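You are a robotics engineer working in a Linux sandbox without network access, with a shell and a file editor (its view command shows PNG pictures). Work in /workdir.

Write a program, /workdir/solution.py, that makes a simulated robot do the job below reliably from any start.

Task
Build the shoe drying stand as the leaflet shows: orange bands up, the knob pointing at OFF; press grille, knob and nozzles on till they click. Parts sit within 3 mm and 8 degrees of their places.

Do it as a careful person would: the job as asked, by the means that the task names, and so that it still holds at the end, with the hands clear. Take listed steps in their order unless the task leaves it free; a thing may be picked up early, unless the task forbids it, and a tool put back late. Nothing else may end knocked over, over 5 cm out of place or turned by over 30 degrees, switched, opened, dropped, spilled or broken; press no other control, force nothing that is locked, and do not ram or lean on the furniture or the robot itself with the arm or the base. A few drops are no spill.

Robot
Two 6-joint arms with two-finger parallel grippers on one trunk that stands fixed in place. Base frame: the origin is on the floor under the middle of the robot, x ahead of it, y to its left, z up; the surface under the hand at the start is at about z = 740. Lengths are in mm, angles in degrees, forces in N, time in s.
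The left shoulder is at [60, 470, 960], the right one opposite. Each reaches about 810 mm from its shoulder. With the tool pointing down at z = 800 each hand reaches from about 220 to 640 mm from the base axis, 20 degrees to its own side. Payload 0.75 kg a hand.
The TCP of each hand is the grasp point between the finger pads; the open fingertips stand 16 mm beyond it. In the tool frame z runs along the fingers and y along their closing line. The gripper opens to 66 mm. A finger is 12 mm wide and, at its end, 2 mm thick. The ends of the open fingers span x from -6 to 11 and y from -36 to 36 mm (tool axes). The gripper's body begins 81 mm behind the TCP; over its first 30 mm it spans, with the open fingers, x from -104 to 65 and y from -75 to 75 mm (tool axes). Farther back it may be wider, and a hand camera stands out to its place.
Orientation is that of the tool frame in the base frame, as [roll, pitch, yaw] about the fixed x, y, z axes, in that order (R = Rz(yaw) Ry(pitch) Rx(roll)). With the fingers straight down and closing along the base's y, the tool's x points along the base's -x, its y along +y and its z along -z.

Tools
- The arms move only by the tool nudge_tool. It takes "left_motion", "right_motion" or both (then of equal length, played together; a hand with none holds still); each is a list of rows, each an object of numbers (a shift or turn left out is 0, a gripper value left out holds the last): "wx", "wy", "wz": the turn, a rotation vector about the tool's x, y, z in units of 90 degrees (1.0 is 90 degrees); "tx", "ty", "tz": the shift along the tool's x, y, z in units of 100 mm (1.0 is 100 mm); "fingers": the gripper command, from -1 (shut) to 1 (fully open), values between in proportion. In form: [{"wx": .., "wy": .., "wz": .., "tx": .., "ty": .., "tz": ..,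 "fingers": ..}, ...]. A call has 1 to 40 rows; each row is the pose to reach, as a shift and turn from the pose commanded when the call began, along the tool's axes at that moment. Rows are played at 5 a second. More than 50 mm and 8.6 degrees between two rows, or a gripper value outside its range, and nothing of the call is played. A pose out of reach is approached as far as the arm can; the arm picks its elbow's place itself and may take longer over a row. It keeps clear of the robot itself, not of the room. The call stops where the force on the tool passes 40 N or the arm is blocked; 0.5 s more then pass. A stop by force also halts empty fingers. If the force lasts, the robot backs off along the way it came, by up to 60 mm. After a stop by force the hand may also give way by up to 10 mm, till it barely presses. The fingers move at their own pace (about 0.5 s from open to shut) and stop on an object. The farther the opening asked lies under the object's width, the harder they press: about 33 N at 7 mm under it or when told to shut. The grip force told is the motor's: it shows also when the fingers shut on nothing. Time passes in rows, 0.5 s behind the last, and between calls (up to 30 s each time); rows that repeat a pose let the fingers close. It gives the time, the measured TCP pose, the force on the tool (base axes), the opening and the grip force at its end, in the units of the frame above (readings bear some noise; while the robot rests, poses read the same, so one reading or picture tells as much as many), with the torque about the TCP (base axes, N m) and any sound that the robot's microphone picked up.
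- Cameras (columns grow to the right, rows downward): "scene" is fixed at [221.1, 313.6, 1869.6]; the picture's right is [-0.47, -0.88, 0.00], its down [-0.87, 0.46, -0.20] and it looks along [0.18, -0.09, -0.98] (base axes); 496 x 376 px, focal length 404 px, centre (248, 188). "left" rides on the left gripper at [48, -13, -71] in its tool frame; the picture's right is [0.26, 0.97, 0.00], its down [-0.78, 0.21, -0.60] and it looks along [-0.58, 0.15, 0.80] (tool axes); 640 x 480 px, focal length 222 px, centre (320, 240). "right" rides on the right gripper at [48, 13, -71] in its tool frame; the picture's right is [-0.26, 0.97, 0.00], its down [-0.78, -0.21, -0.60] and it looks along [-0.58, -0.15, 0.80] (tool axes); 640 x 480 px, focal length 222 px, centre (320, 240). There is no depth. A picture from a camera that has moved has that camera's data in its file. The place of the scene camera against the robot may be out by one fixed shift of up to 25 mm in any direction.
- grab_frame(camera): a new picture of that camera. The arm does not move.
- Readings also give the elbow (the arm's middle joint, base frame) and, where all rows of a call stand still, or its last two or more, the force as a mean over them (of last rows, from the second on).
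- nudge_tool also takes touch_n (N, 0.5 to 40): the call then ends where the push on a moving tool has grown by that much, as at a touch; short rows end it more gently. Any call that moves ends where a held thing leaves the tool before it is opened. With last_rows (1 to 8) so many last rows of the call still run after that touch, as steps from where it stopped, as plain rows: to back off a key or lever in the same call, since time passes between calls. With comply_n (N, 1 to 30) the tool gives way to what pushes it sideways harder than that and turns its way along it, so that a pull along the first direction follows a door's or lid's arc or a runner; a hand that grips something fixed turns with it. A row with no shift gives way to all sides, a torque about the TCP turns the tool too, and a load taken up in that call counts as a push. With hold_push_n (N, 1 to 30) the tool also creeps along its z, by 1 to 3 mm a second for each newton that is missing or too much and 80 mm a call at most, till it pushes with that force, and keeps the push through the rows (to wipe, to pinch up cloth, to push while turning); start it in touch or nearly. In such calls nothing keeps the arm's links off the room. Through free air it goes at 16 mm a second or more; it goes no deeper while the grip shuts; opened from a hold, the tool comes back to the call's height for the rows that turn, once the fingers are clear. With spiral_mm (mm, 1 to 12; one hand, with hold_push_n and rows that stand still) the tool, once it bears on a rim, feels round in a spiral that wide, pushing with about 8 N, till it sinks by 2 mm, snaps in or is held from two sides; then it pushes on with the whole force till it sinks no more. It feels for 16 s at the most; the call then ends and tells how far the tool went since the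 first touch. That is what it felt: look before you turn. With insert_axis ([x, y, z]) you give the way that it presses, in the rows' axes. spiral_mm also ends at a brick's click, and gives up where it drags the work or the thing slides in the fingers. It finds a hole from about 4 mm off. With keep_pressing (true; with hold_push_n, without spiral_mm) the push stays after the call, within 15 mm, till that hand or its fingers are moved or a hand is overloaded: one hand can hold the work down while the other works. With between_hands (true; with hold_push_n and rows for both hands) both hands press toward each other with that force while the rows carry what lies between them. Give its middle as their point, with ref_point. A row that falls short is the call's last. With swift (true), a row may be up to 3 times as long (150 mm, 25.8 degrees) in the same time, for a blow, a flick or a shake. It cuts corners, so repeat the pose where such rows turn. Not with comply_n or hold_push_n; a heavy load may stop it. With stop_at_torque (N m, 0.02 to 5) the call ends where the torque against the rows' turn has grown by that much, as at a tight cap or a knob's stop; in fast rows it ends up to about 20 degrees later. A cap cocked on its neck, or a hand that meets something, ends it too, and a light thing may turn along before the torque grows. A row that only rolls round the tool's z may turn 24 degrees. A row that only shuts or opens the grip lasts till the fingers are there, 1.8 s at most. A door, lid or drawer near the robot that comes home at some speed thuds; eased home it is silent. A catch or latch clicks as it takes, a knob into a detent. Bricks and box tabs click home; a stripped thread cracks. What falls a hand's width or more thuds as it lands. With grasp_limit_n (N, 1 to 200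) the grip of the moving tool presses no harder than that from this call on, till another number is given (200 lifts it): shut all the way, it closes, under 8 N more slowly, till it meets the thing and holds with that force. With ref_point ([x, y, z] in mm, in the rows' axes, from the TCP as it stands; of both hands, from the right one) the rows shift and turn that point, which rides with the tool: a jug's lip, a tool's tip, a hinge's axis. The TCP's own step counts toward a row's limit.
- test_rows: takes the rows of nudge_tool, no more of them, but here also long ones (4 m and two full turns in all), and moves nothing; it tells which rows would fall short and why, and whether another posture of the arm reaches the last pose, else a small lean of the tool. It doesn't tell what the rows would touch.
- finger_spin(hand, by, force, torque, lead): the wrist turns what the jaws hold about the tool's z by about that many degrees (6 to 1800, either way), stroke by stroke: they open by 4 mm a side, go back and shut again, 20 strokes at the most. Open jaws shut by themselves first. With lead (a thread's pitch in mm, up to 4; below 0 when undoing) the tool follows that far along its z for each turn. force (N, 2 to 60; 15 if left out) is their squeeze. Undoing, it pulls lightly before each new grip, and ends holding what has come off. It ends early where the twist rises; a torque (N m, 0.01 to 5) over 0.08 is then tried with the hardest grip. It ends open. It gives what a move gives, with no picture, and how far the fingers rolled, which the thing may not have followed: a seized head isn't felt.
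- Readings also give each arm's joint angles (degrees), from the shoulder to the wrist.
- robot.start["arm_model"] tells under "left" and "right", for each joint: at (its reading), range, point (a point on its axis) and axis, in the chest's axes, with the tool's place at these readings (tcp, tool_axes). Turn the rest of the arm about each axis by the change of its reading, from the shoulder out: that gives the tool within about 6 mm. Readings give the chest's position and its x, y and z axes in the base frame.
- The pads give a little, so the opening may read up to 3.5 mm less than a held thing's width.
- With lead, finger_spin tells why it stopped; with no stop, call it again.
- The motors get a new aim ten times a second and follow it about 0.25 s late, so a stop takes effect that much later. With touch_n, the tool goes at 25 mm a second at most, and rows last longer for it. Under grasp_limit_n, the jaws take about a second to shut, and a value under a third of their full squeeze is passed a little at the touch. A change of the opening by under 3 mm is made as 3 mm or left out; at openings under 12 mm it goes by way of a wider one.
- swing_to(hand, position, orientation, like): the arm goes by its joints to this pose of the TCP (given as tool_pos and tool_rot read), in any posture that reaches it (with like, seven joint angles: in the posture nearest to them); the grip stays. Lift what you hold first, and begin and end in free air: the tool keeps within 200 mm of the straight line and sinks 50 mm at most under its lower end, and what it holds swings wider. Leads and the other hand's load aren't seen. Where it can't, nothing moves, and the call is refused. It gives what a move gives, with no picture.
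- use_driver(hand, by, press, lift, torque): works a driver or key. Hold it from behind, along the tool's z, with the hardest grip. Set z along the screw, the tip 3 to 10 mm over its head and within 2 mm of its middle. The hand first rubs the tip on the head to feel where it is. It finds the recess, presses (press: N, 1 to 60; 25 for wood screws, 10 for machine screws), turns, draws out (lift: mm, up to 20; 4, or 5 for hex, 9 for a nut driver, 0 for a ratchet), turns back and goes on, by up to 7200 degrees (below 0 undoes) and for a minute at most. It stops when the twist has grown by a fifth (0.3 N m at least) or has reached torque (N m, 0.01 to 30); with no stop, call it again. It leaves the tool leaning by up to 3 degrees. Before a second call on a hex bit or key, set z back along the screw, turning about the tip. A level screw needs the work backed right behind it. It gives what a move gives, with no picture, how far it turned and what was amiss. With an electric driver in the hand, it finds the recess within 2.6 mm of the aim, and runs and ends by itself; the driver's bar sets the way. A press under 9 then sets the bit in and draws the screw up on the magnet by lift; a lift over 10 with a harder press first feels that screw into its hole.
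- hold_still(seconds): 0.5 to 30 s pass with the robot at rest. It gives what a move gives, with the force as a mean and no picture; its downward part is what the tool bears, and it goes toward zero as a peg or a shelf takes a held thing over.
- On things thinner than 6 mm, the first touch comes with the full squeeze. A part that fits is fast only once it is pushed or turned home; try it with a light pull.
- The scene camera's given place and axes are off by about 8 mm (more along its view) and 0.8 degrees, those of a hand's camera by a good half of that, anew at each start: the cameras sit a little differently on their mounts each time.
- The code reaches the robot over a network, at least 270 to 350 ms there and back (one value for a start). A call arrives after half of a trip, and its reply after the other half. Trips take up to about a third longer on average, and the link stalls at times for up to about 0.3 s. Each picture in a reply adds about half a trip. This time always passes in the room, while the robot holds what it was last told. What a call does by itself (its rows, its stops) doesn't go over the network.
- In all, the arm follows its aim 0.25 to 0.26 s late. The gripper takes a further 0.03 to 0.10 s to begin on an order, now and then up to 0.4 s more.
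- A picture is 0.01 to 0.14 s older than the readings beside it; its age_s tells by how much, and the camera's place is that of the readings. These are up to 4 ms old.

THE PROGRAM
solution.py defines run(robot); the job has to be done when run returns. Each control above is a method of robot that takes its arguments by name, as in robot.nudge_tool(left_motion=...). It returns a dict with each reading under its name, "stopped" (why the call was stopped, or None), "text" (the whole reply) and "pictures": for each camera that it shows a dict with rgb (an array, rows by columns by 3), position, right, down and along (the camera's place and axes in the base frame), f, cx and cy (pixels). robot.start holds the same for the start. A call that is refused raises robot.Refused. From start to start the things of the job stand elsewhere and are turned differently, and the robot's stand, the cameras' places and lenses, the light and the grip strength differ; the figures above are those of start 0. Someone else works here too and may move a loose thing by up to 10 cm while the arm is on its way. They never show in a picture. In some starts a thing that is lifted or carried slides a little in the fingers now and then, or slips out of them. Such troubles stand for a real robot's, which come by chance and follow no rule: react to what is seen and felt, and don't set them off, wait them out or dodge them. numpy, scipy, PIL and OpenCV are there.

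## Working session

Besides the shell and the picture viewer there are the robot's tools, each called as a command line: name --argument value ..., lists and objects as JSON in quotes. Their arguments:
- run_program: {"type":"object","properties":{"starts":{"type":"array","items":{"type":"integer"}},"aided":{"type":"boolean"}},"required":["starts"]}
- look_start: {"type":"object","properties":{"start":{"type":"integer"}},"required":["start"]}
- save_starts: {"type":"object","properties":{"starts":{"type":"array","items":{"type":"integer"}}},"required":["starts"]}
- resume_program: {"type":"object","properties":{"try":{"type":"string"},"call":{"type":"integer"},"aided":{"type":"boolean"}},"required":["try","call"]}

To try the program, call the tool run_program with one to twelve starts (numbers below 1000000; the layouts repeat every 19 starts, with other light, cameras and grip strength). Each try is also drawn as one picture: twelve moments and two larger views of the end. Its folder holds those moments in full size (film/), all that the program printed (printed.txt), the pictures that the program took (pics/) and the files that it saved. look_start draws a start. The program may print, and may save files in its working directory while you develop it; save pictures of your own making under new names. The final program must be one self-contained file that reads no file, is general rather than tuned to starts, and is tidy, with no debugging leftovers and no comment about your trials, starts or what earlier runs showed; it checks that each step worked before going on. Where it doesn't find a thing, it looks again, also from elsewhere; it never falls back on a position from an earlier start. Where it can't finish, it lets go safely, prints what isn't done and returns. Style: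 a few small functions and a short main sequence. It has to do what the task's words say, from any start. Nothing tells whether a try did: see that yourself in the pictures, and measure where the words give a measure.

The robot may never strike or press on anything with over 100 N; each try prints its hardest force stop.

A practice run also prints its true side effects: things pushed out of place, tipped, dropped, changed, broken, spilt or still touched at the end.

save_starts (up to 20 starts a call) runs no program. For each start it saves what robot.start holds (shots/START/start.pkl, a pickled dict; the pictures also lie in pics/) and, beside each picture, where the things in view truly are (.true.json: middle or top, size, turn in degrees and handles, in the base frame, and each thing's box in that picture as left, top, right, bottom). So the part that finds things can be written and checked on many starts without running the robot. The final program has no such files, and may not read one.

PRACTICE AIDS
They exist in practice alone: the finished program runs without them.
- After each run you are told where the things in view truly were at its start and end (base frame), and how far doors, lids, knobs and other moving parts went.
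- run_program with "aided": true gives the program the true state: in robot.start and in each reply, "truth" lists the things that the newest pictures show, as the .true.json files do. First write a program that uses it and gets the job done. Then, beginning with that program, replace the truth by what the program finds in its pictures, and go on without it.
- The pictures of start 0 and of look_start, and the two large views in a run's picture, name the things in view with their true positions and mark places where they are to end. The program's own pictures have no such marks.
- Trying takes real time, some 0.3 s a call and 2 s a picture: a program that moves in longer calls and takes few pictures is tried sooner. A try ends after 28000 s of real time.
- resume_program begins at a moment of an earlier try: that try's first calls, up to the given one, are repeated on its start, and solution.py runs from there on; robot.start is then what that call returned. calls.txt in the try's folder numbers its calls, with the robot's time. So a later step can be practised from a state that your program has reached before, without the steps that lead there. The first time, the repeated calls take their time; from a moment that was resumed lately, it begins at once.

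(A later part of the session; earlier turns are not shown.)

```bash
cd /workdir; cat src/a_arm.py src/b_things.py
```

```text
"""Builds the shoe drying stand.

The arms first look the table over and calibrate themselves on what they see. Then each part is
picked, measured in the hand, led onto its seat, pressed home and checked in a new picture.
Lengths are in mm; poses are 4 x 4 matrices in the robot's base frame.
"""
import math
from contextlib import suppress
from copy import copy
from functools import cached_property, lru_cache, partial
from itertools import product
from typing import NamedTuple
from weakref import WeakSet

import cv2
import numpy as np
from scipy import ndimage
from scipy.optimize import linear_sum_assignment
from scipy.spatial import ConvexHull
from scipy.spatial.transform import Rotation

TABLE = 740.0
UP = np.array([0.0, 0.0, 1.0])


class Trouble(Exception):
    """A step did not work out."""


# ---------------------------------------------------------------- poses

def pose(place=(0, 0, 0), turn=(0, 0, 0)):
    """The pose at a place, turned by a rotation vector in degrees."""
    matrix = np.eye(4)
    matrix[:3, :3] = cv2.Rodrigues(np.radians(np.array(turn, float)))[0]
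    matrix[:3, 3] = place
    return matrix


def spin(degrees):
    return pose(turn=(0, 0, degrees))


def inverse(matrix):
    return np.linalg.inv(matrix)


def carry(matrix, points):
    return points @ matrix[:3, :3].T + matrix[:3, 3]


def turn_of(matrix):
    return Rotation.from_matrix(matrix[:3, :3]).as_rotvec(degrees=True)


def shifted(matrix, shift):
    return pose(shift) @ matrix


def nudged(matrix, step):
    """The pose turned about its own origin by step[:3] and shifted by step[3:], in base axes."""
    return pose(matrix[:3, 3] + step[3:], step[:3]) @ shifted(matrix, -matrix[:3, 3])


def twists(axes, origin):
    """The motions of turns about the axes through origin (per degree) and of shifts along them."""
    turns = np.radians(np.c_[axes.T, np.cross(origin, axes.T)])
    return np.r_[turns, np.c_[np.zeros((3, 3)), axes.T]]


def angle(first, second):
    return math.degrees(math.atan2(np.linalg.norm(np.cross(first, second)), first @ second))


def pointing(heading, lean, roll=0):
    """A tool that points down, but for a lean toward the heading."""
    return spin(heading) @ pose(turn=(0, 180 - lean, 0)) @ spin(roll)


# ---------------------------------------------------------------- arm model

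JOINT_AXES = np.eye(3)[[2, 1, 1, 0, 1, 0]]
LINKS = np.array([[0, 0, 0], [60, 0, 300], [0, 0, 0], [300, 0, 0], [0, 0, 0], [200, 0, 0]], float)
UPPER_ARM, FOREARM, HAND = math.hypot(60, 300), 300.0, 200.0
ELBOW_ZERO = np.array([0, 0, -90, 0, 0, 0])
FLANGE = pose(turn=(0, 90, 0))


def chain(shoulder, joints):
    """The frame of each joint, and last the tool's pose."""
    frames = [shoulder]
    for axis, link, degrees in zip(JOINT_AXES, LINKS, joints + ELBOW_ZERO):
        frames.append(frames[-1] @ pose(turn=axis * degrees) @ pose(link))
    return frames[:-1] + [frames[-1] @ FLANGE]


def solve_joints(shoulder, tools):
    """The joint angles that put the tool at each pose with the elbow up; nan where it is out of reach."""
    local = inverse(shoulder) @ tools
    x, y, z = np.moveaxis(local[..., :3, 3] - HAND * local[..., :3, 2], -1, 0)
    span = np.sqrt(x * x + y * y + z * z)
    span = np.where((span > 100) & (span < UPPER_ARM + FOREARM), span, np.nan)
    rise, heading = np.arcsin(z / span), np.arctan2(y, x)
    upper = rise + np.arccos((UPPER_ARM ** 2 + span ** 2 - FOREARM ** 2) / (2 * UPPER_ARM * span))
    fore = np.arccos((FOREARM ** 2 + span ** 2 - UPPER_ARM ** 2) / (2 * FOREARM * span)) - rise
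    along = np.stack([np.cos(heading) * np.cos(fore), np.sin(heading) * np.cos(fore), -np.sin(fore)], -1)
    across = np.stack([-np.sin(heading), np.cos(heading), 0 * heading], -1)
    wrist = np.stack([along, across, np.cross(along, across)], -2) @ local[..., :3, :3] @ FLANGE[:3, :3].T
    lift = np.pi / 2 - upper - math.atan2(60, 300)
    return np.degrees(np.stack([heading, lift, fore + np.pi / 2 - lift, np.arctan2(wrist[..., 1, 0], -wrist[..., 2, 0]),
                                np.arccos(np.clip(wrist[..., 0, 0], -1, 1)),
                                np.arctan2(wrist[..., 0, 1], wrist[..., 0, 2])], -1))


def tool_reading(reply, side):
    turn = Rotation.from_euler("xyz", reply[side + "_tool_rot"], degrees=True)
    return pose(reply[side + "_tool_pos"], turn.as_rotvec(degrees=True))


def camera_reading(picture):
    axes = np.array([picture["right"], picture["down"], picture["along"]], float).T
    return pose(picture["position"], Rotation.from_matrix(axes).as_rotvec(degrees=True))


class ArmModel:
    """Where an arm truly is. Its errors, in its joints, its mount and its camera, are fitted to the pictures."""
    spread = np.array([1, 1, 1, 4, 4, 4, 0.4, 0.4, 0.1, 5, 5, 1, 0.4, 0.4, 0.4, 5, 5, 5])

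    def __init__(self, start, side):
        self.shoulder = pose(np.add(start["chest position"], start["arm_model"][side]["point"][1]))
        self.bracket = inverse(tool_reading(start, side)) @ camera_reading(start["pictures"][side])
        self.ranges = (np.delete(start["arm_model"][side]["range"], 2, axis=0) + (0.2, -0.2)).T
        self.error, self.views = np.zeros(len(self.spread)), WeakSet()

    def correct(self, step):
        self.error = self.error + step
        for view in self.views:
            view.refresh()

    @property
    def mount(self):
        return nudged(self.shoulder, self.error[6:12])

    @property
    def lens(self):
        """The camera's true pose in the tool frame."""
        return nudged(self.bracket, self.error[12:])

    def frames(self, joints):
        return chain(self.mount, joints + self.error[:6])

    def joints_for(self, tools):
        """The joint readings at which the tool truly has these poses."""
        return solve_joints(self.mount, tools) - self.error[:6]

    def frames_at(self, reading):
        return self.frames(solve_joints(self.shoulder, reading @ inverse(self.bracket)))

    def camera(self, reading):
        return self.frames_at(reading)[-1] @ self.lens

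    def motions(self, reading):
        *frames, tool = self.frames_at(reading)
        axes = np.array([frame[:3, :3] @ axis for frame, axis in zip(frames, JOINT_AXES)])
        joints = np.radians(np.c_[axes, np.cross([frame[:3, 3] for frame in frames], axes)])
        return np.r_[joints, twists(np.eye(3), self.mount[:3, 3]), twists(tool[:3, :3], (tool @ self.lens)[:3, 3])]

# ---------------------------------------------------------------- things

# The edge of a patch is where this mix of red, green and blue drops.
CONTRAST = {"blue": (-1, 0, 1), "not blue": (1, 0, -1), "orange": (1, 0, -1), "yellow": (0.5, 0.5, -1),
            "red": (1, -1, 0), "not red": (0, 0.5, 0.5), "white": (0.6, 0.5, -0.1), "dark": (-0.3, -0.4, -0.3)}


def lathe(profile, middle=(0, 0), corners=32):
    """Points on the rings of a turned shape; the profile holds (radius, height) pairs."""
    around = np.linspace(0, 2 * np.pi, corners, endpoint=False)
    return np.array([(middle[0] + r * math.cos(a), middle[1] + r * math.sin(a), z)
                     for r, z in profile for a in around])


def block(*sections):
    """Points on the edges of a shape with oblong sections (x from, x to, y from, y to, z)."""
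    return np.array([point for x0, x1, y0, y1, z in sections for t in np.linspace(0, 1, 2 + int((x1 - x0) / 40))
                     for point in ((x0 + t * (x1 - x0), y0, z), (x0 + t * (x1 - x0), y1, z))], float)


def faces(points):
    return np.unique(ConvexHull(points).equations.round(3), axis=0)


class Kind:
    """A shape: convex patches of one colour each, the first few as marks to spot it by, and the convex solids that it fills."""

    def __init__(self, name, patches, solids, opaque=True, marks=1):
        self.name, self.patches, self.marks, self.opaque, self.colour = name, patches, patches[:marks], opaque, patches[0][1]
        self.solids = [faces(points) for points in solids]
        self.corners = np.concatenate(solids)
        self.radius = np.hypot(*self.corners[:, :2].T).max()
        self.height = self.corners[:, 2].max()
        self.middle = np.array([0, 0, self.height / 2])
        self.size = np.linalg.norm(self.corners - self.middle, axis=1).max()


def turned(name, colour, profile, *details, **more):
    return Kind(name, [(lathe(profile), colour), *details], [lathe(profile, corners=16)], **more)


def tube(name, height):
    """A tube may be as grey as the table, so it is also spotted by its bore and its band, which counts double."""
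    band, bore = (lathe([(16.3, height - 24.5), (16.3, height - 17)]), "orange"), (lathe([(12.8, height)]), "dark")
    return turned(name, "dark", [(15.6, 0), (15.6, height)], bore, band, band, marks=3)


FILTER = turned("filter", "yellow", [(17, 0), (18, 1), (18, 18), (17, 19)])
GRILLE = turned("grille", "dark", [(26, 0), (26, 22.3), (24.5, 23.8)])
KNOB = turned("knob", "red", [(13.6, 0), (13, 17.5), (12, 18.5)], (block((1.5, 13.5, -1.4, 1.4, 18.7)), "not red"))
CUP = turned("drip cup", "blue", [(24.5, 0), (28.2, 15)], (lathe([(13, 2)]), "not blue"), opaque=False)
SHORT_TUBE, LONG_TUBE = tube("short tube", 85), tube("long tube", 130)
CEDAR = turned("cedar insert", "orange", [(10.5, 0), (11.9, 1.5), (11.9, 28.5), (10.5, 30)])
NOZZLE = turned("nozzle", "white", [(20.5, 0), (20.7, 33), (18, 44), (13.2, 53.6), (7.1, 57), (3.1, 58)],
                (lathe([(16.5, 0)]), "dark"))
SLOT = np.array([(r, side, z) for r, z in ((20.6, 34.5), (18.4, 44.4), (14.2, 52)) for side in (-1, 1)])
# A nozzle's twelve slots, for each turn that they may stand at.
SLOTS = [[(carry(spin(first + step), half), "dark") for step in range(0, 360, 30) for half in (SLOT[:4], SLOT[2:])]
         for first in range(0, 30, 2)]

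DECK, SPIGOT_TOP = 45.5, 75.8
SPIGOTS, WELL, SHAFT = [(x, 32) for x in (-132, -44, 44, 132)], (-88, -40), (88, -40)
BOX = block((-162, 162, -67, 67, 0), (-170, 170, -75, 75, 8), (-170, 170, -75, 75, 41), (-165, 165, -70, 70, DECK))
POSTS = [lathe([(12.3, DECK), (12.3, 73), (11, SPIGOT_TOP)], middle, 20) for middle in SPIGOTS]
POSTS.append(lathe([(3, DECK), (3, 57.3), (2.3, 58)], SHAFT, 12))
STAND = Kind("base", [(BOX, "white"), (lathe([(18.4, 54)], WELL), "dark"), *((post, "dark") for post in POSTS)],
             [BOX, *POSTS, lathe([(22.3, DECK), (22.3, 54)], WELL, 12)])
EASEL = block((-210, 210, 0, 190, 0), (-210, 210, 74, 170, 129), (-210, 210, 148, 150, 258))
PLATFORM = [block((-100, 185, -640, 640, -100), (-100, 185, -640, 640, 120)),
            *(lathe([(90, 0), (90, 250)], (60, y), 8) for y in (-470, 470))]
ROBOT = Kind("robot", [(PLATFORM[0], "dark")], PLATFORM, opaque=False)
LEAFLET = Kind("leaflet", [(EASEL, "white")], [EASEL])


class Thing:
    def __init__(self, kind, where):
        self.kind, self.patches = kind, kind.patches
        self.put(where)

    def put(self, where, spread=(0, 0, 20, 20, 20, 0), anchor=None):
        """Sets the pose, and how far a fit may turn and shift it about the anchor."""
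        self.anchor = pose(carry(where, self.kind.middle)) if anchor is None else anchor
        self.local = inverse(self.anchor) @ where
        self.pose, self.spread, self.error = where, np.maximum(spread, 1e-3), np.zeros(6)

    def correct(self, step):
        self.error = self.error + step
        self.pose = self.anchor @ pose(self.error[3:], self.error[:3]) @ self.local

    def motions(self):
        return twists(self.anchor[:3, :3], carry(self.anchor, self.error[3:]))

    @property
    def middle(self):
        return carry(self.pose, self.kind.middle)

    @property
    def any_shade(self):
        """Whether what lies behind it may be lighter as well as darker: off the table, or on a nozzle's shady side."""
        return self.kind is NOZZLE or self.pose[2, 3] > TABLE + 35

    def distance(self, points):
        """How far the points lie outside the thing, at the least."""
        local = (points - self.pose[:3, 3]) @ self.pose[:3, :3]
        return np.min([(local @ solid[:, :3].T + solid[:, 3]).max(-1) for solid in self.kind.solids], axis=0)

    def hides(self, points, eye):
        """Whether the thing lies between each point and the eye."""
        rays, hidden = eye - points, np.zeros(len(points), bool)
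        near = np.linalg.norm(np.cross(rays, self.middle - eye), axis=1) < self.kind.size * np.linalg.norm(rays, axis=1)
        if self.kind.opaque and near.any():
            starts, rays = (points[near] - self.pose[:3, 3]) @ self.pose[:3, :3], rays[near] @ self.pose[:3, :3]
            for solid in self.kind.solids:
                rates = rays @ solid[:, :3].T + 1e-9
                crossings = -(starts @ solid[:, :3].T + solid[:, 3] + 0.6) / rates
                enters = np.where(rates < 0, crossings, 0).max(1, initial=0)
                hidden[near] |= enters < np.where(rates > 0, crossings, 1).min(1, initial=1)
        return hidden
```

```bash
cd /workdir; cat src/c_views.py src/d_find.py
```

```text
# ---------------------------------------------------------------- pictures

FINGER = ((-5, 10, 0, 2, 16), (-11, 16, 1.5, 8, 0), (-17, 23, 3.5, 15, -20), (-25, 31, 6.5, 23, -50), (-22, 22, 8, 30, -72))


def fingers(gap):
    """The corners of the two fingers in the tool frame."""
    finger = block(*FINGER) + (0, gap / 2, 0)
    return finger, finger * (1, -1, 1)


class View:
    """A hand's picture, with the true pose of its camera as the arm's model gives it."""

    def __init__(self, picture, model, gap):
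        self.model, self.gap, self.reading = model, gap, camera_reading(picture)
        self.rgb = cv2.GaussianBlur(np.array(picture["rgb"], np.float32), (0, 0), 0.6)
        self.focal, self.centre = picture["f"], np.array([picture["cx"], picture["cy"]]) - 0.5
        self.refresh()
        model.views.add(self)

    def refresh(self):
        self.camera = self.model.camera(self.reading)
        self.eye = self.camera[:3, 3]
        clear = np.ones(self.rgb.shape[:2], np.uint8)
        for finger in fingers(self.gap):
            pixels, depth = self.project(carry(self.camera @ inverse(self.model.lens), finger))
            cv2.fillConvexPoly(clear, cv2.convexHull(pixels[depth > 3].astype(np.int32)), 0)
        self.clear = cv2.erode(clear, np.ones((9, 9)))

    def project(self, points):
        """The pixels and depths of points."""
        local = (points - self.eye) @ self.camera[:3, :3]
        return local[..., :2] / np.maximum(local[..., 2:], 1) * self.focal + self.centre, local[..., 2]

    def ground(self, pixel, height):
        """The point at this height over the table that a pixel shows."""
        ray = self.camera[:3, :3] @ np.append((pixel - self.centre) / self.focal, 1)
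        return self.eye + ray * (TABLE + height - self.eye[2]) / min(ray[2], -1e-6)

    def shows(self, points):
        pixels, depth = self.project(points)
        return (sample(self.clear, pixels, cv2.INTER_NEAREST) > 0) & (depth > 20)

    @cached_property
    def colours(self):
        """For each colour, the mask of its pixels; white and dark are judged against the table's grey."""
        pixels = self.project(grid((300, 700), (-200, 600), 20, 0))[0]
        hue, saturation, value = cv2.split(cv2.cvtColor(self.rgb, cv2.COLOR_RGB2HSV))
        plain = sample(self.clear * (saturation < 0.3), pixels, cv2.INTER_NEAREST) > 0
        grey = np.percentile(sample(value, pixels)[plain], 45) if plain.sum() > 20 else 130
        vivid, lightness = (saturation > 0.48) & (value > 30), np.log((value + 1) / grey)
        masks = {"blue": vivid & (abs(hue - 215) < 22), "orange": vivid & (abs(hue - 22) < 10),
                 "yellow": vivid & (abs(hue - 50) < 12), "red": vivid & (abs(hue - 183) > 171),
                 "white": np.clip(0.3 + lightness, 0, 1) * (saturation < 0.3), "dark": np.clip(-0.8 * lightness, 0, 1) * ~vivid}
        return {colour: np.uint8(255 * mask * self.clear) for colour, mask in masks.items()}


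def sample(image, pixels, method=cv2.INTER_LINEAR):
    values = cv2.remap(image, np.atleast_3d(pixels[None] if pixels.ndim < 3 else pixels).astype(np.float32), None, method)
    return values[0] if pixels.ndim < 3 else values


def grid(xs, ys, step, height):
    x, y = np.meshgrid(np.arange(*xs, step), np.arange(*ys, step), indexing="ij")
    return np.dstack([x, y, np.full(x.shape, TABLE + height)])


class Sighting(NamedTuple):
    """Points of a thing, in its own frame, that a view shows at pixels; only the part along the normals counts."""
    view: View
    thing: Thing
    points: np.ndarray
    normals: np.ndarray
    pixels: np.ndarray

    def misses(self):
        return ((self.view.project(carry(self.thing.pose, self.points))[0] - self.pixels) * self.normals).sum(1)


def outline(view, where, patch):
    """Points along the outline of a convex patch, with its outward normals in the picture."""
    pixels, depth = view.project(carry(where, patch))
    patch, pixels = patch[depth > 15], pixels[depth > 15]
    if len(patch) < 4:
        return np.zeros((0, 3)), np.zeros((0, 2))
    first = cv2.convexHull(pixels.astype(np.float32), returnPoints=False)[:, 0]
    second = np.roll(first, -1)
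    sides = pixels[second] - pixels[first]
    lengths = np.linalg.norm(sides, axis=1) + 1e-6
    ends = np.cumsum(np.clip(lengths, 1, 100))
    count = np.arange(1.5, ends[-1], 3)
    side = np.searchsorted(ends, count)
    share = ((ends[side] - count) / np.clip(lengths[side], 1, 100))[:, None]
    return patch[first[side]] * share + patch[second[side]] * (1 - share), (sides[:, ::-1] * (1, -1) / lengths[:, None])[side]


def edges(view, thing, others):
    """The thing's edges that the view should show: points, normals and colour mixes; None if there are none."""
    pixel, depth = view.project(thing.middle)
    if depth < -thing.kind.size or (abs(pixel - view.centre) - view.centre).max() * depth > 2 * view.focal * thing.kind.size:
        return None
    outlines = [outline(view, thing.pose, patch) for patch, _ in thing.patches]
    points, normals = map(np.concatenate, zip(*outlines))
    if len(points) < 5:
        return None
    mixes = np.repeat([CONTRAST[colour] for _, colour in thing.patches], [len(o[0]) for o in outlines], axis=0)
    world = carry(thing.pose, points)
    seen = view.shows(world)
    for other in {thing, *others}:
        seen[seen] = ~other.hides(world[seen], view.eye)
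    return (points[seen], normals[seen], mixes[seen]) if seen.sum() >= 5 else None


def sight(view, thing, reach, others):
    """Looks for the thing's edges within reach pixels of where they should be."""
    if not (expected := edges(view, thing, others)):
        return None
    points, normals, mixes = expected
    pixels, steps = view.project(carry(thing.pose, points))[0], np.arange(-reach - 1.5, reach + 1.6, 0.5)
    lines = pixels[:, None] + normals[:, None] * steps[:, None]
    levels = np.einsum("ijk,ik->ij", sample(view.rgb, lines), mixes)
    drops = (levels[:, :-4] - levels[:, 4:]) * sample(view.clear, lines, cv2.INTER_NEAREST).min(1, keepdims=True)
    drops, steps = abs(drops) if thing.any_shade else drops, steps[3:-3]
    best = np.argmax(drops[:, 1:-1] * np.exp(-0.5 * (steps / reach) ** 2), axis=1)
    before, drop, after = (drops[np.arange(len(best)), best + i] for i in range(3))
    offsets = steps[best] + 0.25 * (before - after) / np.minimum(before - 2 * drop + after, -1e-6)
    found = (drop > 8) & (drop >= before) & (drop >= after)
    return Sighting(view, thing, points[found], normals[found], (pixels + normals * offsets[:, None])[found])


def support(views, thing, others=(), shifts=np.zeros(3), span=1.2):
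    """How well the views bear out the thing's edges, up to 1; with several shifts, for each of them."""
    shifts, total, count = np.reshape(shifts, (-1, 1, 3)), 0, 20
    for view in views:
        if expected := edges(view, thing, others):
            points, normals, mixes = (part[::1 if len(shifts) == 1 else 1 + len(part) // 30] for part in expected)
            pixels = view.project(carry(thing.pose, points) + shifts)[0]
            across, along = (((sample(view.rgb, pixels - span * way) - sample(view.rgb, pixels + span * way)) * mixes).sum(2)
                             for way in (normals, normals[:, ::-1] * (1, -1)))
            drops = abs(across) - abs(along) if thing.any_shade else across
            total = total + (np.clip(drops / 20, -1, 1) * sample(view.clear, pixels, cv2.INTER_NEAREST)).sum(1)
            count += len(points)
    return (total / count + np.zeros(len(shifts))).squeeze()[()]


def adjust(sightings, free, tolerance):
    """One step that brings the free things and models into line with the sightings."""
    ends = np.cumsum([len(item.error) for item in free])
    columns = {item: np.arange(end - len(item.error), end) for item, end in zip(free, ends)}
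    prior = np.concatenate([item.spread for item in free]) ** -2.0
    system, pull = np.diag(prior), prior * np.concatenate([item.error for item in free])
    arm_motions = {view: view.model.motions(view.reading) for view in {s.view for s in sightings} if view.model in columns}
    for seen in sightings:
        view, misses, world = seen.view, seen.misses(), carry(seen.thing.pose, seen.points)
        pixels, depth = view.project(world)
        outward = -((pixels - view.centre) * seen.normals).sum(1)
        slopes = np.c_[seen.normals * view.focal, outward] @ view.camera[:3, :3].T / np.maximum(depth, 15)[:, None]
        movers = [(columns[seen.thing], seen.thing.motions())] if seen.thing in columns else []
        movers += [(columns[view.model], -arm_motions[view])] if view in arm_motions else []
        index, motions = map(np.concatenate, zip(*movers))
        rows = np.c_[np.cross(world, slopes), slopes] @ motions.T
        weights = 1 / (tolerance ** 2 + misses ** 2) / math.sqrt(1 + len(misses) / 4)
        system[np.ix_(index, index)] += rows.T @ (rows * weights[:, None])
        pull[index] += rows.T @ (weights * misses)
    step = -np.linalg.solve(system, pull)
    for item in free:
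        item.correct(step[columns[item]])


def fit(views, things, reaches, others=(), models=()):
    """Fits the things, and the models if any, to the edges in the views."""
    for reach in reaches:
        sightings = [s for view in views for thing in things if (s := sight(view, thing, reach, others))]
        for _ in range(2):
            adjust(sightings, [*things, *models], reach / 4)


def fit_pointer(views, knob):
    """Turns the knob to where its pointer runs, which is also seen in front of a finger."""
    pointer, views = Thing(KNOB, knob.pose), [copy(view) for view in views]
    pointer.patches = KNOB.patches[1:]
    pointer.put(knob.pose, (0, 0, 20, 1, 1, 0), knob.pose)
    for view in views:
        view.clear = np.ones_like(view.clear)
    fit(views, [pointer], (3, 2, 2))
    knob.pose = knob.pose @ spin(pointer.error[2])


def fit_closely(views, part, reaches, others):
    """Fits a part to close views, the knob and a nozzle by their markings as well, and gives its support."""
    def with_slots(slots):
        part.patches = part.kind.patches + slots
        return support(views, part, others)

    fit(views, [part], reaches, others)
    if part.kind is KNOB:
        fit_pointer(views, part)
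    if part.kind is NOZZLE:
        for reaches in ((5, 3), (3, 2)):
            with_slots(max(SLOTS, key=with_slots))
            fit(views, [part], reaches, others)
    score, part.patches = support(views, part, others), part.kind.patches
    return score

# ---------------------------------------------------------------- finding things

AREA = (200, 900), (-480, 920)
CELL = 4
FOUND = 0.38  # the least support of a part that counts as found
COLOURED = {CUP: 4, CEDAR: 4, FILTER: 1, KNOB: 1}


def blobs(view, kind):
    """The middles of the spots that have the colour and the size of this part."""
    for contour in cv2.findContours(view.colours[kind.colour], cv2.RETR_EXTERNAL, cv2.CHAIN_APPROX_SIMPLE)[0]:
        moments = cv2.moments(cv2.convexHull(contour))
        if moments["m00"] > 20:
            pixel = np.array([moments["m10"], moments["m01"]]) / moments["m00"]
            place = view.ground(pixel, kind.height / 2)
            whole = view.project(kind.corners - kind.middle + place)[0]
            share = moments["m00"] / (cv2.contourArea(cv2.convexHull(whole.astype(np.float32))) + 1)
            if 0.55 < share < 1.9 and angle(view.eye - place, UP) < 62:
                yield pixel


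def align(views):
    """Calibrates the arms roughly, so that the coloured parts fall on the same places from all views."""
    spots = {kind: [(view, pixel) for view in views for pixel in blobs(view, kind)] for kind in COLOURED}
    for radius in (70, 55, 45, 35, 25, 18, 12):
        sightings = []
        for kind, left in spots.items():
            while len(left) > 1:
                places = np.array([view.ground(pixel, kind.height / 2) for view, pixel in left])
                apart = np.linalg.norm(places[:, None] - places, axis=2)
                densest = np.exp(-2 * (apart / radius) ** 2).sum(1).argmax()
                mark, group = Thing(kind, pose(places[densest] - kind.middle)), apart[densest] < radius
                nearest = {left[i][0]: left[i][1] for i in np.argsort(-apart[densest]) if group[i]}
                sightings += [Sighting(view, mark, np.tile(kind.middle, (2, 1)), np.eye(2), pixel)
                              for view, pixel in nearest.items() if len(nearest) > 1]
                left = [spot for spot, taken in zip(left, group) if not taken]
        for _ in range(2):
            adjust(sightings, list(dict.fromkeys([s.thing for s in sightings] + [view.model for view in views])), radius / 8)


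def votes(views, colour, height):
    """Maps of the table: how much the views show the colour at this height, and how much they see there."""
    points = grid(*AREA, CELL, height)
    shown, seen = np.zeros((2, *points.shape[:2]), np.float32)
    for view in views:
        pixels, depth = view.project(points)
        steep = (view.eye[2] - TABLE - height) / np.linalg.norm(points - view.eye, axis=2)
        weight = sample(view.clear, pixels) * (depth > 20) * np.clip(steep - 0.25, 0, 0.5)
        shown += weight * sample(view.colours[colour], pixels) / 255
        seen += weight
    return shown, seen


def summits(scores, width):
    """The indices of the local maxima, the highest first."""
    return sorted(map(tuple, np.argwhere(scores == ndimage.maximum_filter(scores, width))), key=lambda index: -scores[index])


def peaks(maps, inside, around, count):
    """The places where the colour stands out most in a window against its surroundings, with the contrast."""
    means = []
    for window in (inside, around):
        shown, seen = (cv2.filter2D(image, -1, np.float32(window / window.sum())) for image in maps)
        means.append((shown + 0.01 * (means or [0])[0]) / (seen + 0.01))
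    contrast = (means[0] - means[1]) * maps[1] / (maps[1] + 0.3)
    return [(contrast[cell], np.append(np.multiply(cell, CELL) + np.array(AREA)[:, 0], TABLE))
            for cell in summits(contrast, 7)[:count] if contrast[cell] > 0.02]


def window(reach):
    """The offsets of the cells round a place."""
    side = np.arange(-(reach // CELL), reach // CELL + 1) * CELL
    return np.dstack(np.meshgrid(side, side, [0], indexing="ij"))


def nearest(views, point, count):
    return sorted((view for view in views if view.shows(point[None])[0]), key=lambda view: math.dist(view.eye, point))[:count]


def find_stand(views):
    """The base, fitted to the views either way round."""
    maps, guesses = votes(views, "white", DECK - 10), []
    for yaw in range(0, 180, 4):
        outside = (abs(carry(spin(-yaw), window(210)))[..., :2] - (170, 75)).max(2)
        guesses += [(contrast, yaw, place) for contrast, place in peaks(maps, outside < 0, abs(outside - 12) < 12, 1)]
    _, yaw, place = max(guesses, key=lambda guess: guess[0])
    stands = [Thing(STAND, pose(place, (0, 0, yaw + half))) for half in (0, 180)]
    for stand in stands:
        fit(views, [stand], (10, 7, 5, 3))
    return stands


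def find_leaflet(views, stand):
    """Finds the lower edge of the leaflet, which faces the robot from behind the base."""
    (shown, seen), guesses = votes(views, "white", 2), []
    for yaw in range(-110, -69, 2):
        x, y, _ = carry(spin(-yaw), window(240)).transpose(2, 0, 1)
        inside = (abs(x) < 210) & (abs(y - 8) < 8)
        found = peaks((shown, seen), inside, (abs(x) < 235) & (abs(y) < 16) & ~inside, 6)
        guesses += [(contrast, yaw, place) for contrast, place in found if place[0] > stand.middle[0] + 60]
    _, yaw, place = max(guesses, key=lambda guess: guess[0])
    return Thing(LEAFLET, pose(place, (0, 0, yaw)))


def resting(kind, way):
    """The pose of a part that rests on the origin in this way."""
    height = kind.radius if way == "lying" else kind.height / 2
    return pose((0, 0, height), (0, {"upright": 0, "lying": 90, "upside down": 180}[way], 0)) @ pose(-kind.middle)


def settle(views, kind, guesses, known, reach=20):
    """The thing, shifted by up to reach from one of the guessed poses, that the views bear out best."""
    shifts = window(reach)
    scores = np.array([support(views, Thing(kind, guess), known, shifts, 2).reshape(shifts.shape[:2]) for guess in guesses])
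    things = [Thing(kind, shifted(guesses[i], shifts[x, y])) for i, x, y in summits(scores, 3)[:4]]
    for thing in things:
        fit(views, [thing], (4, 3, 2), known)
    return max(((support(views, thing, known), thing) for thing in things), key=lambda pair: pair[0])


def candidates(views, kind, way, known, floor=0, count=30):
    """Parts of this kind that the views may show on the table, or on a higher floor, each with its support."""
    rest, apart = shifted(resting(kind, way), UP * floor), np.linalg.norm(window(kind.radius + 20), axis=2)
    yaws = range(0, 360, 24) if way == "lying" or kind is KNOB else [0]
    for points, colour in kind.marks:
        low, high = carry(rest, points).min(0), carry(rest, points).max(0)
        middle = (low + high) / 2
        maps = np.mean([votes(views, colour, low[2] + share * (high - low)[2]) for share in (0.25, 0.5, 0.85)], axis=0)
        for _, place in peaks(maps, apart <= kind.radius, abs(apart - kind.radius - 12) < 8, count):
            mark = place + UP * middle[2]
            borne = floor == 0 or any(thing.distance(place + UP * (floor - 10)) < 0 for thing in known)
            if borne and all(thing.distance(mark) > 5 for thing in known) and (near := nearest(views, mark, 6)):
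                yield settle(near, kind, [pose(place, (0, 0, yaw)) @ shifted(rest, middle * (-1, -1, 0)) for yaw in yaws], known)


def choose_best(found, count, known, doubt=lambda part: 0):
    """Up to count of the candidates that are well borne out and have room beside the known things."""
    chosen = []
    for score, part in sorted(found, key=lambda pair: doubt(pair[1]) - pair[0]):
        body = carry(part.pose, np.linspace(part.kind.corners, part.kind.middle, 4))
        if score > FOUND and len(chosen) < count and all(thing.distance(body).min() > -5 for thing in known + chosen):
            chosen.append(part)
    return chosen


def calibrate(views):
    """Calibrates the arms on the base and on the coloured parts, and gives the base."""
    align(views)
    marks = [max(find_stand(views), key=lambda stand: support(views, stand, span=2))]
    for kind, count in COLOURED.items():
        marks += choose_best(candidates(views, kind, "upright", marks, count=count + 3), count, marks)
    fit(views, marks, (8, 6, 4, 3, 2, 2), marks, list(dict.fromkeys(view.model for view in views)))
    return marks[0]
```

```bash
cd /workdir; cat src/e_reach.py src/f_hand.py src/g_plan.py
```

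```text
# ---------------------------------------------------------------- reach and clearance

HAND_BOXES = (((-22, 22), (-75, 75), (-95, -72)), ((43, 57), (-23, 23), (-88, -71)), ((50, 65), (-23, 23), (-95, -82)),
              ((-38, 15), (-20, 20), (-135, -95)), ((-112, -62), (-22, 22), (-135, -95)))
BODY = Thing(ROBOT, pose(UP * TABLE))


@lru_cache
def hand_points(gap):
    """Points all over the hand in the tool frame, and the radius of a ball round each."""
    sections = np.array([[np.interp(z, [row[4] for row in FINGER[::-1]], column[::-1]) for column in zip(*FINGER)]
                         for z in (16, 10, 3, -6, -16, -27, -38, -50, -62)])
    points = [(x, side * (gap / 2 + y), z) for x0, x1, y0, y1, z in sections
              for x in (x0, (x0 + x1) / 2, x1) for y in (y0, y1) for side in (-1, 1)]
    for box in HAND_BOXES:
        points += product(*(np.linspace(low, high, 2 + (high - low) // 24) for low, high in box))
    return np.array(points + [(0, 0, -150), (0, 0, -180), (0, 0, -215)]), np.r_[np.zeros(len(points)), 38, 38, 42]


def clearance(points, radii, things):
    """For each set of balls, its distance from the things and the robot's body, up to 40 mm. The table may be nearer."""
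    room = np.minimum(3 * (points[..., 2] - TABLE - radii) + 5, 40)
    radii = np.broadcast_to(radii, room.shape)
    for thing in (BODY, *things):
        near = points[..., 0] < 260 if thing is BODY else ((points - thing.middle) ** 2).sum(-1) < (thing.kind.size + radii + 30) ** 2
        if near.any():
            room[near] = np.minimum(room[near], thing.distance(points[near]) - radii[near])
    return room.min(-1)


def hand_clearance(tools, gap, things, load=None):
    """The clearance of the hand at each pose; load holds the points of a carried part in the tool frame."""
    points, radii = hand_points(round(gap))
    if load is not None:
        points, radii = np.r_[points, load], np.r_[radii, np.zeros(len(load))]
    return clearance(points @ tools[:, :3, :3].transpose(0, 2, 1) + tools[:, None, :3, 3], radii, things)


def strain(joints):
    """A cost of postures that grows toward the joints' limits and singular points, and is infinite there."""
    heading, lift, elbow, roll, bend, twist = np.moveaxis(joints, -1, 0)
    margins = np.array([(elbow - 24) / 35, (160 - elbow) / 25, (lift + 60) / 25, (69.8 - lift) / 14, (110 - abs(heading)) / 20,
                        (130 - abs(roll)) / 60, (bend - 7) / 30, (122 - bend) / 15, (168 - abs(twist)) / 40])
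    return np.where((margins > 0).all(0), 3 * (np.maximum(1 - margins, 0) ** 2).sum(0), np.inf)


def raised(model, tool, height):
    """The tool lifted to the height, and drawn toward the shoulder as far as the reach asks for."""
    inward = (model.shoulder[:3, 3] - tool[:3, 3]) * (1, 1, 0)
    tools = np.array([shifted(tool, UP * max(0, height - tool[2, 3]) + inward * share) for share in np.arange(0, 0.5, 0.02)])
    return tools[np.isfinite(strain(model.joints_for(tools))).argmax()]


def drawn_back(tool, distance):
    """The tool drawn upward off a part, square to the fingers' closing line."""
    way = UP - tool[:3, 1] * tool[2, 1]
    return shifted(tool, way * distance / np.linalg.norm(way))


def between(start, end, shift=10, turn=10):
    """Poses along the straight way from start to end, no farther apart than the shift and the turn."""
    step = np.r_[turn_of(end @ inverse(start)), end[:3, 3] - start[:3, 3]]
    count = 2 + int(max(np.linalg.norm(step[:3]) / turn, np.linalg.norm(step[3:]) / shift))
    return np.array([nudged(start, step * share) for share in np.linspace(0, 1, count)])


def straight(model, start, end):
    return model.joints_for(between(start, end))


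def route(model, start, end, gap, things, load=None):
    """Joint angles along the lowest clear way: straight up, across and straight down."""
    best = -np.inf, None
    for height in range(int(max(start[2, 3], end[2, 3])), 1200, 25):
        rise, fall = straight(model, start, raised(model, start, height)), straight(model, raised(model, end, height), end)
        if np.isnan(np.r_[rise, fall]).any():
            continue
        path = np.r_[rise, np.linspace(rise[-1], fall[0], 3 + int(abs(fall[0] - rise[-1]).max() / 2))[1:-1], fall]
        frames = np.array([model.frames(joints) for joints in path])
        tools, forearms = frames[:, -1], np.linspace(frames[:, 2, :3, 3], frames[:, 4, :3, 3], 7, axis=1)
        room = np.minimum(hand_clearance(tools, gap, things, load), clearance(forearms, 40, things))
        needed = np.minimum.reduce([np.full(len(path), 22), *(
            room[i] - 3 + 0.3 * np.linalg.norm((tools - tools[i])[:, :2].reshape(-1, 8) * (60, 60, 60, 1, 60, 60, 60, 1), axis=1)
            for i in (0, -1))])
        best = max(best, ((room - needed).min(), path), key=lambda pair: pair[0])
        if best[0] >= 0:
            break
    if best[0] < -12:
        raise Trouble("no clear way")
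    return best[1]

# ---------------------------------------------------------------- moving an arm

OPEN = 66
STIFFNESS = np.array([1.2, 5.9, 5.0, 1.0, 1.3, 0.3])  # N m for a degree
REST = {"left": shifted(pointing(35, 0), (320, 660, 1060)), "right": shifted(pointing(0, 0), (330, -470, 1060))}


def numbers(values):
    return [float(value) for value in values]


def row_for(step, **more):
    """The row of nudge_tool for a step in the tool frame."""
    return dict(zip(("wx", "wy", "wz", "tx", "ty", "tz"), numbers([*turn_of(step) / 90, *step[:3, 3] / 100])), **more)


def gripper_value(gap):
    return float(np.clip(gap / 33 - 1, -1, 1))


class Arm:
    """One arm. Its soft joints are commanded ahead of their goals by their sag and their friction."""

    def __init__(self, robot, side):
        self.robot, self.side, self.model = robot, side, ArmModel(robot.start, side)
        self.reply, self.command, self.slack = robot.start, None, np.zeros(6)
        self.held, self.grip, self.snaps, self.stopped, self.failures = None, None, 0, False, []

    @property
    def joints(self):
        return solve_joints(self.model.shoulder, tool_reading(self.reply, self.side))

    @property
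    def tool(self):
        return self.model.frames(self.joints)[-1]

    @property
    def gap(self):
        return self.reply[self.side + "_finger_gap"]

    def pinches(self, kind):
        return abs(self.gap + 2.2 - 2 * kind.radius) < 3.5

    def call(self, control, **arguments):
        try:
            reply = control(**arguments)
        except self.robot.Refused as refusal:
            raise Trouble(f"the robot refused: {refusal}")
        self.snaps += "snap" in reply["text"]
        return reply

    def look(self):
        return View(self.call(self.robot.grab_frame, camera=self.side)["pictures"][self.side], self.model, self.gap)

    def nudge(self, rows):
        self.reply = self.call(self.robot.nudge_tool, **{self.side + "_motion": rows})
        if why := self.reply["stopped"] or "out of reach" in self.reply["text"] and "out of reach":
            self.command, self.stopped = tool_reading(self.reply, self.side), True
            raise Trouble(f"the {self.side} arm was stopped: {why}")

    def swing(self, tool):
        """Goes by the joints to a pose as the readings give it, so that the command is known; for free air only."""
        turn = Rotation.from_matrix(tool[:3, :3]).as_euler("xyz", degrees=True)
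        self.reply = self.call(self.robot.swing_to, hand=self.side, position=numbers(tool[:3, 3]), orientation=numbers(turn))
        self.command, self.slack, self.stopped = tool, np.zeros(6), False

    def servo(self, joints):
        """The sag and the friction of each joint in this posture, in degrees."""
        _, _, elbow, _, wrist, _, tool = (frame[:3, 3] - self.model.shoulder[:3, 3] for frame in chain(self.model.shoulder, joints))
        outward = spin(joints[0])[:3, 0]
        load = (0.96 * elbow + 0.9 * wrist + 0.5 * tool) @ outward * 0.0098
        return np.array([0, 0.18 - 0.15 * load, -0.44, 0, -0.04, 0]), np.array([0.15, 0.58 + 0.03 * load, 0.42, 0.26, 0.22, 0.24])

    def play(self, aims, **more):
        """Commands these joint angles, one row each."""
        ends = [self.command, *(chain(self.model.shoulder, joints)[-1] for joints in np.clip(aims, *self.model.ranges))]
        tools = [tool for leg in zip(ends, ends[1:]) for tool in between(*leg, 48, 8.3)[1:]]
        for first in range(0, len(tools), 40):
            self.nudge([row_for(inverse(self.command) @ tool, **more) for tool in tools[first:first + 40]])
            self.command = tools[first:first + 40][-1]

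    def follow(self, path, speed=1.0, **more):
        """Moves along a path of joint angles, easing in and out."""
        tools = np.array([chain(self.model.shoulder, joints)[-1] for joints in path])
        lengths = [max(math.dist(a[:3, 3], b[:3, 3]) / 32, np.linalg.norm(turn_of(inverse(a) @ b)) / 6.5) / speed + 1e-6
                   for a, b in zip(tools, tools[1:])]
        ends = np.r_[0, np.cumsum(np.maximum(lengths, abs(np.diff(path, axis=0)).max(1) / 9))]
        steps = [0.5]
        while sum(steps) < ends[-1]:
            count = len(steps) + 1
            steps = [min(1, 0.3 * (i + 1), 0.2 * (count - i)) for i in range(count)]
        goals = np.array([np.interp(np.r_[0, np.cumsum(steps)] * ends[-1] / sum(steps), ends, column) for column in path.T]).T
        aims = []
        for before, goal in zip(goals, goals[1:]):
            sag, friction = self.servo(goal)
            self.slack = np.clip(self.slack + np.clip((goal - before) / 0.08, -1.2, 1.2), -1, 1)
            aims.append(goal + sag + self.slack * friction)
        self.play(aims, **more)

    def glide(self, *tools, speed=0.5, **more):
        """Moves straight from pose to pose."""
        path = np.concatenate([straight(self.model, *leg) for leg in zip((self.tool, *tools), tools)])
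        if np.isnan(path).any():
            raise Trouble("out of reach")
        self.follow(path, speed, **more)

    def home_in(self, tool, tolerance, tries):
        """Corrects what the joints fell short or ran over."""
        goal = self.model.joints_for(tool)
        for _ in range(tries):
            if math.dist(tool[:3, 3], self.tool[:3, 3]) < tolerance:
                break
            short = goal - self.joints
            short *= abs(short) > (0.04, 0.06, 0.08, 0.25, 0.2, 0.5)
            slack = np.where(short, np.sign(short), self.slack)
            aim = solve_joints(self.model.shoulder, self.command) + short + 0.85 * (slack - self.slack) * self.servo(goal)[1]
            self.slack = slack
            self.play([aim, aim])

    def press(self, force):
        """Pushes straight down with this force and lets up again."""
        joints, (sag, friction) = self.joints, self.servo(self.joints)
        *frames, tool = self.model.frames(joints)
        levers = np.array([np.cross(tool[:3, 3] - frame[:3, 3], frame[:3, :3] @ axis)[2] / 1000
                           for frame, axis in zip(frames, JOINT_AXES)])
        push = force * levers / STIFFNESS + friction * np.clip(levers / 0.1, -1, 1)
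        self.play([joints + sag + share * push for share in (0.3, 0.5, 0.7, 0.85, 1, 1, 1, 1)])
        self.play([self.joints + sag + share * push for share in (0.6, 0.3, 0)])
        self.slack = np.zeros(6)

    def set_fingers(self, gap):
        self.nudge([{"fingers": gripper_value(gap)}])

# ---------------------------------------------------------------- planning a move

LEANS, ROLLS, TURNS = (0, 12, 21, *range(27, 51, 3), 51, 57, *range(63, 145, 9), 160, 180), (0, 180), range(0, 360, 10)
# Where the pads take a part: how high on it, how far the fingertips reach past that point, and at what cost.
HOLDS = {FILTER: ((14, 6, 0), (16, 4, 1), (16.5, 2, 4)), GRILLE: ((15, 9, 0), (19, 5, 1), (21, 2, 4)),
         KNOB: ((12, 7, 0), (15, 4, 1), (16, 2, 4)), CUP: ((13.5, 8, 0), (14, 4, 1)), CEDAR: ((24, 6, 0), (26, 4, 1), (15, 6, 2)),
         SHORT_TUBE: ((62, 15, 0), (78, 7, 1)), LONG_TUBE: ((100, 15, 0), (122, 7, 1)), NOZZLE: ((23, 13, 0), (30, 5, 1), (12, 5, 1.5), (24, 2, 3))}
HOVER = 70


@lru_cache
def grasps(kind):
    """Tool poses in the part's frame, by hold, lean, roll and turn about the part's axis."""
    return np.array([[[[shifted(pointing(turn, lean, roll), UP * height) @ pose((-1.5, 0, depth - 16)) for turn in TURNS]
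                       for roll in ROLLS] for lean in LEANS] for height, depth, _ in HOLDS[kind]])


def opening(kind):
    return min(OPEN, 2 * kind.radius + 16)


def hold_costs(arms, kind, where, things=None, firmness=1.0):
    """The cost of each grasp of a part at this pose, for each arm; without things, their nearness is left out."""
    tools = where @ grasps(kind)
    usable = (tools[..., 2, 2] < 0.05) & (abs(tools[..., 2, 1]) < 0.7)
    costs = np.full((len(arms), *usable.shape), np.inf)
    for cost, arm in zip(costs, arms):
        low, high = (strain(arm.model.joints_for(pose(UP * lift) @ tools[usable])) for lift in (0, HOVER))
        cost[usable] = np.maximum(low, 0.7 * high)
        for tool in arm.failures:
            cost += 3 * np.exp(-(((tools - tool) * (1.6, 1.6, 1.6, 0.02)) ** 2).sum((-1, -2)))
    costs += 1.5 * (1 + tools[..., 2, 2]) + 15 * tools[..., 2, 1] ** 2 + firmness * np.array(HOLDS[kind])[:, 2, None, None, None]
    if things is not None:
        usable = np.isfinite(costs).any(0)
        room = hand_clearance(tools[usable], opening(kind), things)
        costs[:, usable] += np.where(room > -3, 6 * np.maximum(1 - room / 14, 0) ** 2 + 3 * np.maximum(3 - room, 0), np.inf)
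    return costs


def best_carry(kind, picks, drops):
    """The cheapest pair of grasps that hold the part alike: its cost, and the index of each."""
    costs = picks + (drops if kind is KNOB else drops.min(-1, keepdims=True))
    pick = np.unravel_index(costs.argmin(), costs.shape)
    return costs[pick], pick, pick if kind is KNOB else (*pick[:-1], drops[pick[:-1]].argmin())


class Move(NamedTuple):
    arm: Arm
    part: Thing
    grasp: np.ndarray
    goal: np.ndarray
    final: bool
    cost: float


def plan(arms, part, seat, things, spots):
    """The next move of a part: onto its seat if one arm can do that well, else to a spot from where one can."""
    kind = part.kind
    picks, seats = hold_costs(arms, kind, part.pose, things), hold_costs(arms, kind, seat, things, 2.5)
    options = [(*best_carry(kind, picks, seats), seat)]

    def by_way_of(where, obstacles):
        stops = hold_costs(arms, kind, where, obstacles)
        cost, pick, drop = best_carry(kind, picks, stops)
        return cost + best_carry(kind, stops, seats)[0] + 1.5, pick, drop, where

    if options[0][0] > picks.min() + seats.min() + 2:
        shoulders = np.array([arms[costs.reshape(2, -1).min(1).argmin()].model.shoulder[:3, 3] for costs in (picks, seats)])
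        room = np.min([thing.distance(spots + 20 * UP) for thing in things], axis=0) - kind.size
        merit = np.minimum(room, 60) - np.maximum(np.linalg.norm(spots[:, None] - shoulders, axis=2).max(1), 520) / 2
        ways = ["lying"] if kind is NOZZLE else ["upright"] if part.pose[2, 2] > 0.9 else ["upright", "lying"]
        stops = [pose(spots[i], (0, 0, yaw)) @ resting(kind, way) for i in np.argsort(-merit + 1000 * (room < 12))[:14]
                 if room[i] >= 12 for way in ways for yaw in (range(0, 360, 30) if way == "lying" or kind is KNOB else [0])]
        for hope, *_, where in sorted((by_way_of(where, None) for where in stops), key=lambda option: option[0])[:40]:
            if hope > min(option[0] for option in options) - 0.4:
                break
            options.append(by_way_of(where, things))
    cost, pick, drop, where = min(options, key=lambda option: option[0])
    grasp = grasps(kind)[pick[1:]]
    return Move(arms[pick[0]], part, grasp, where @ grasps(kind)[drop[1:]] @ inverse(grasp), where is seat, cost)
```

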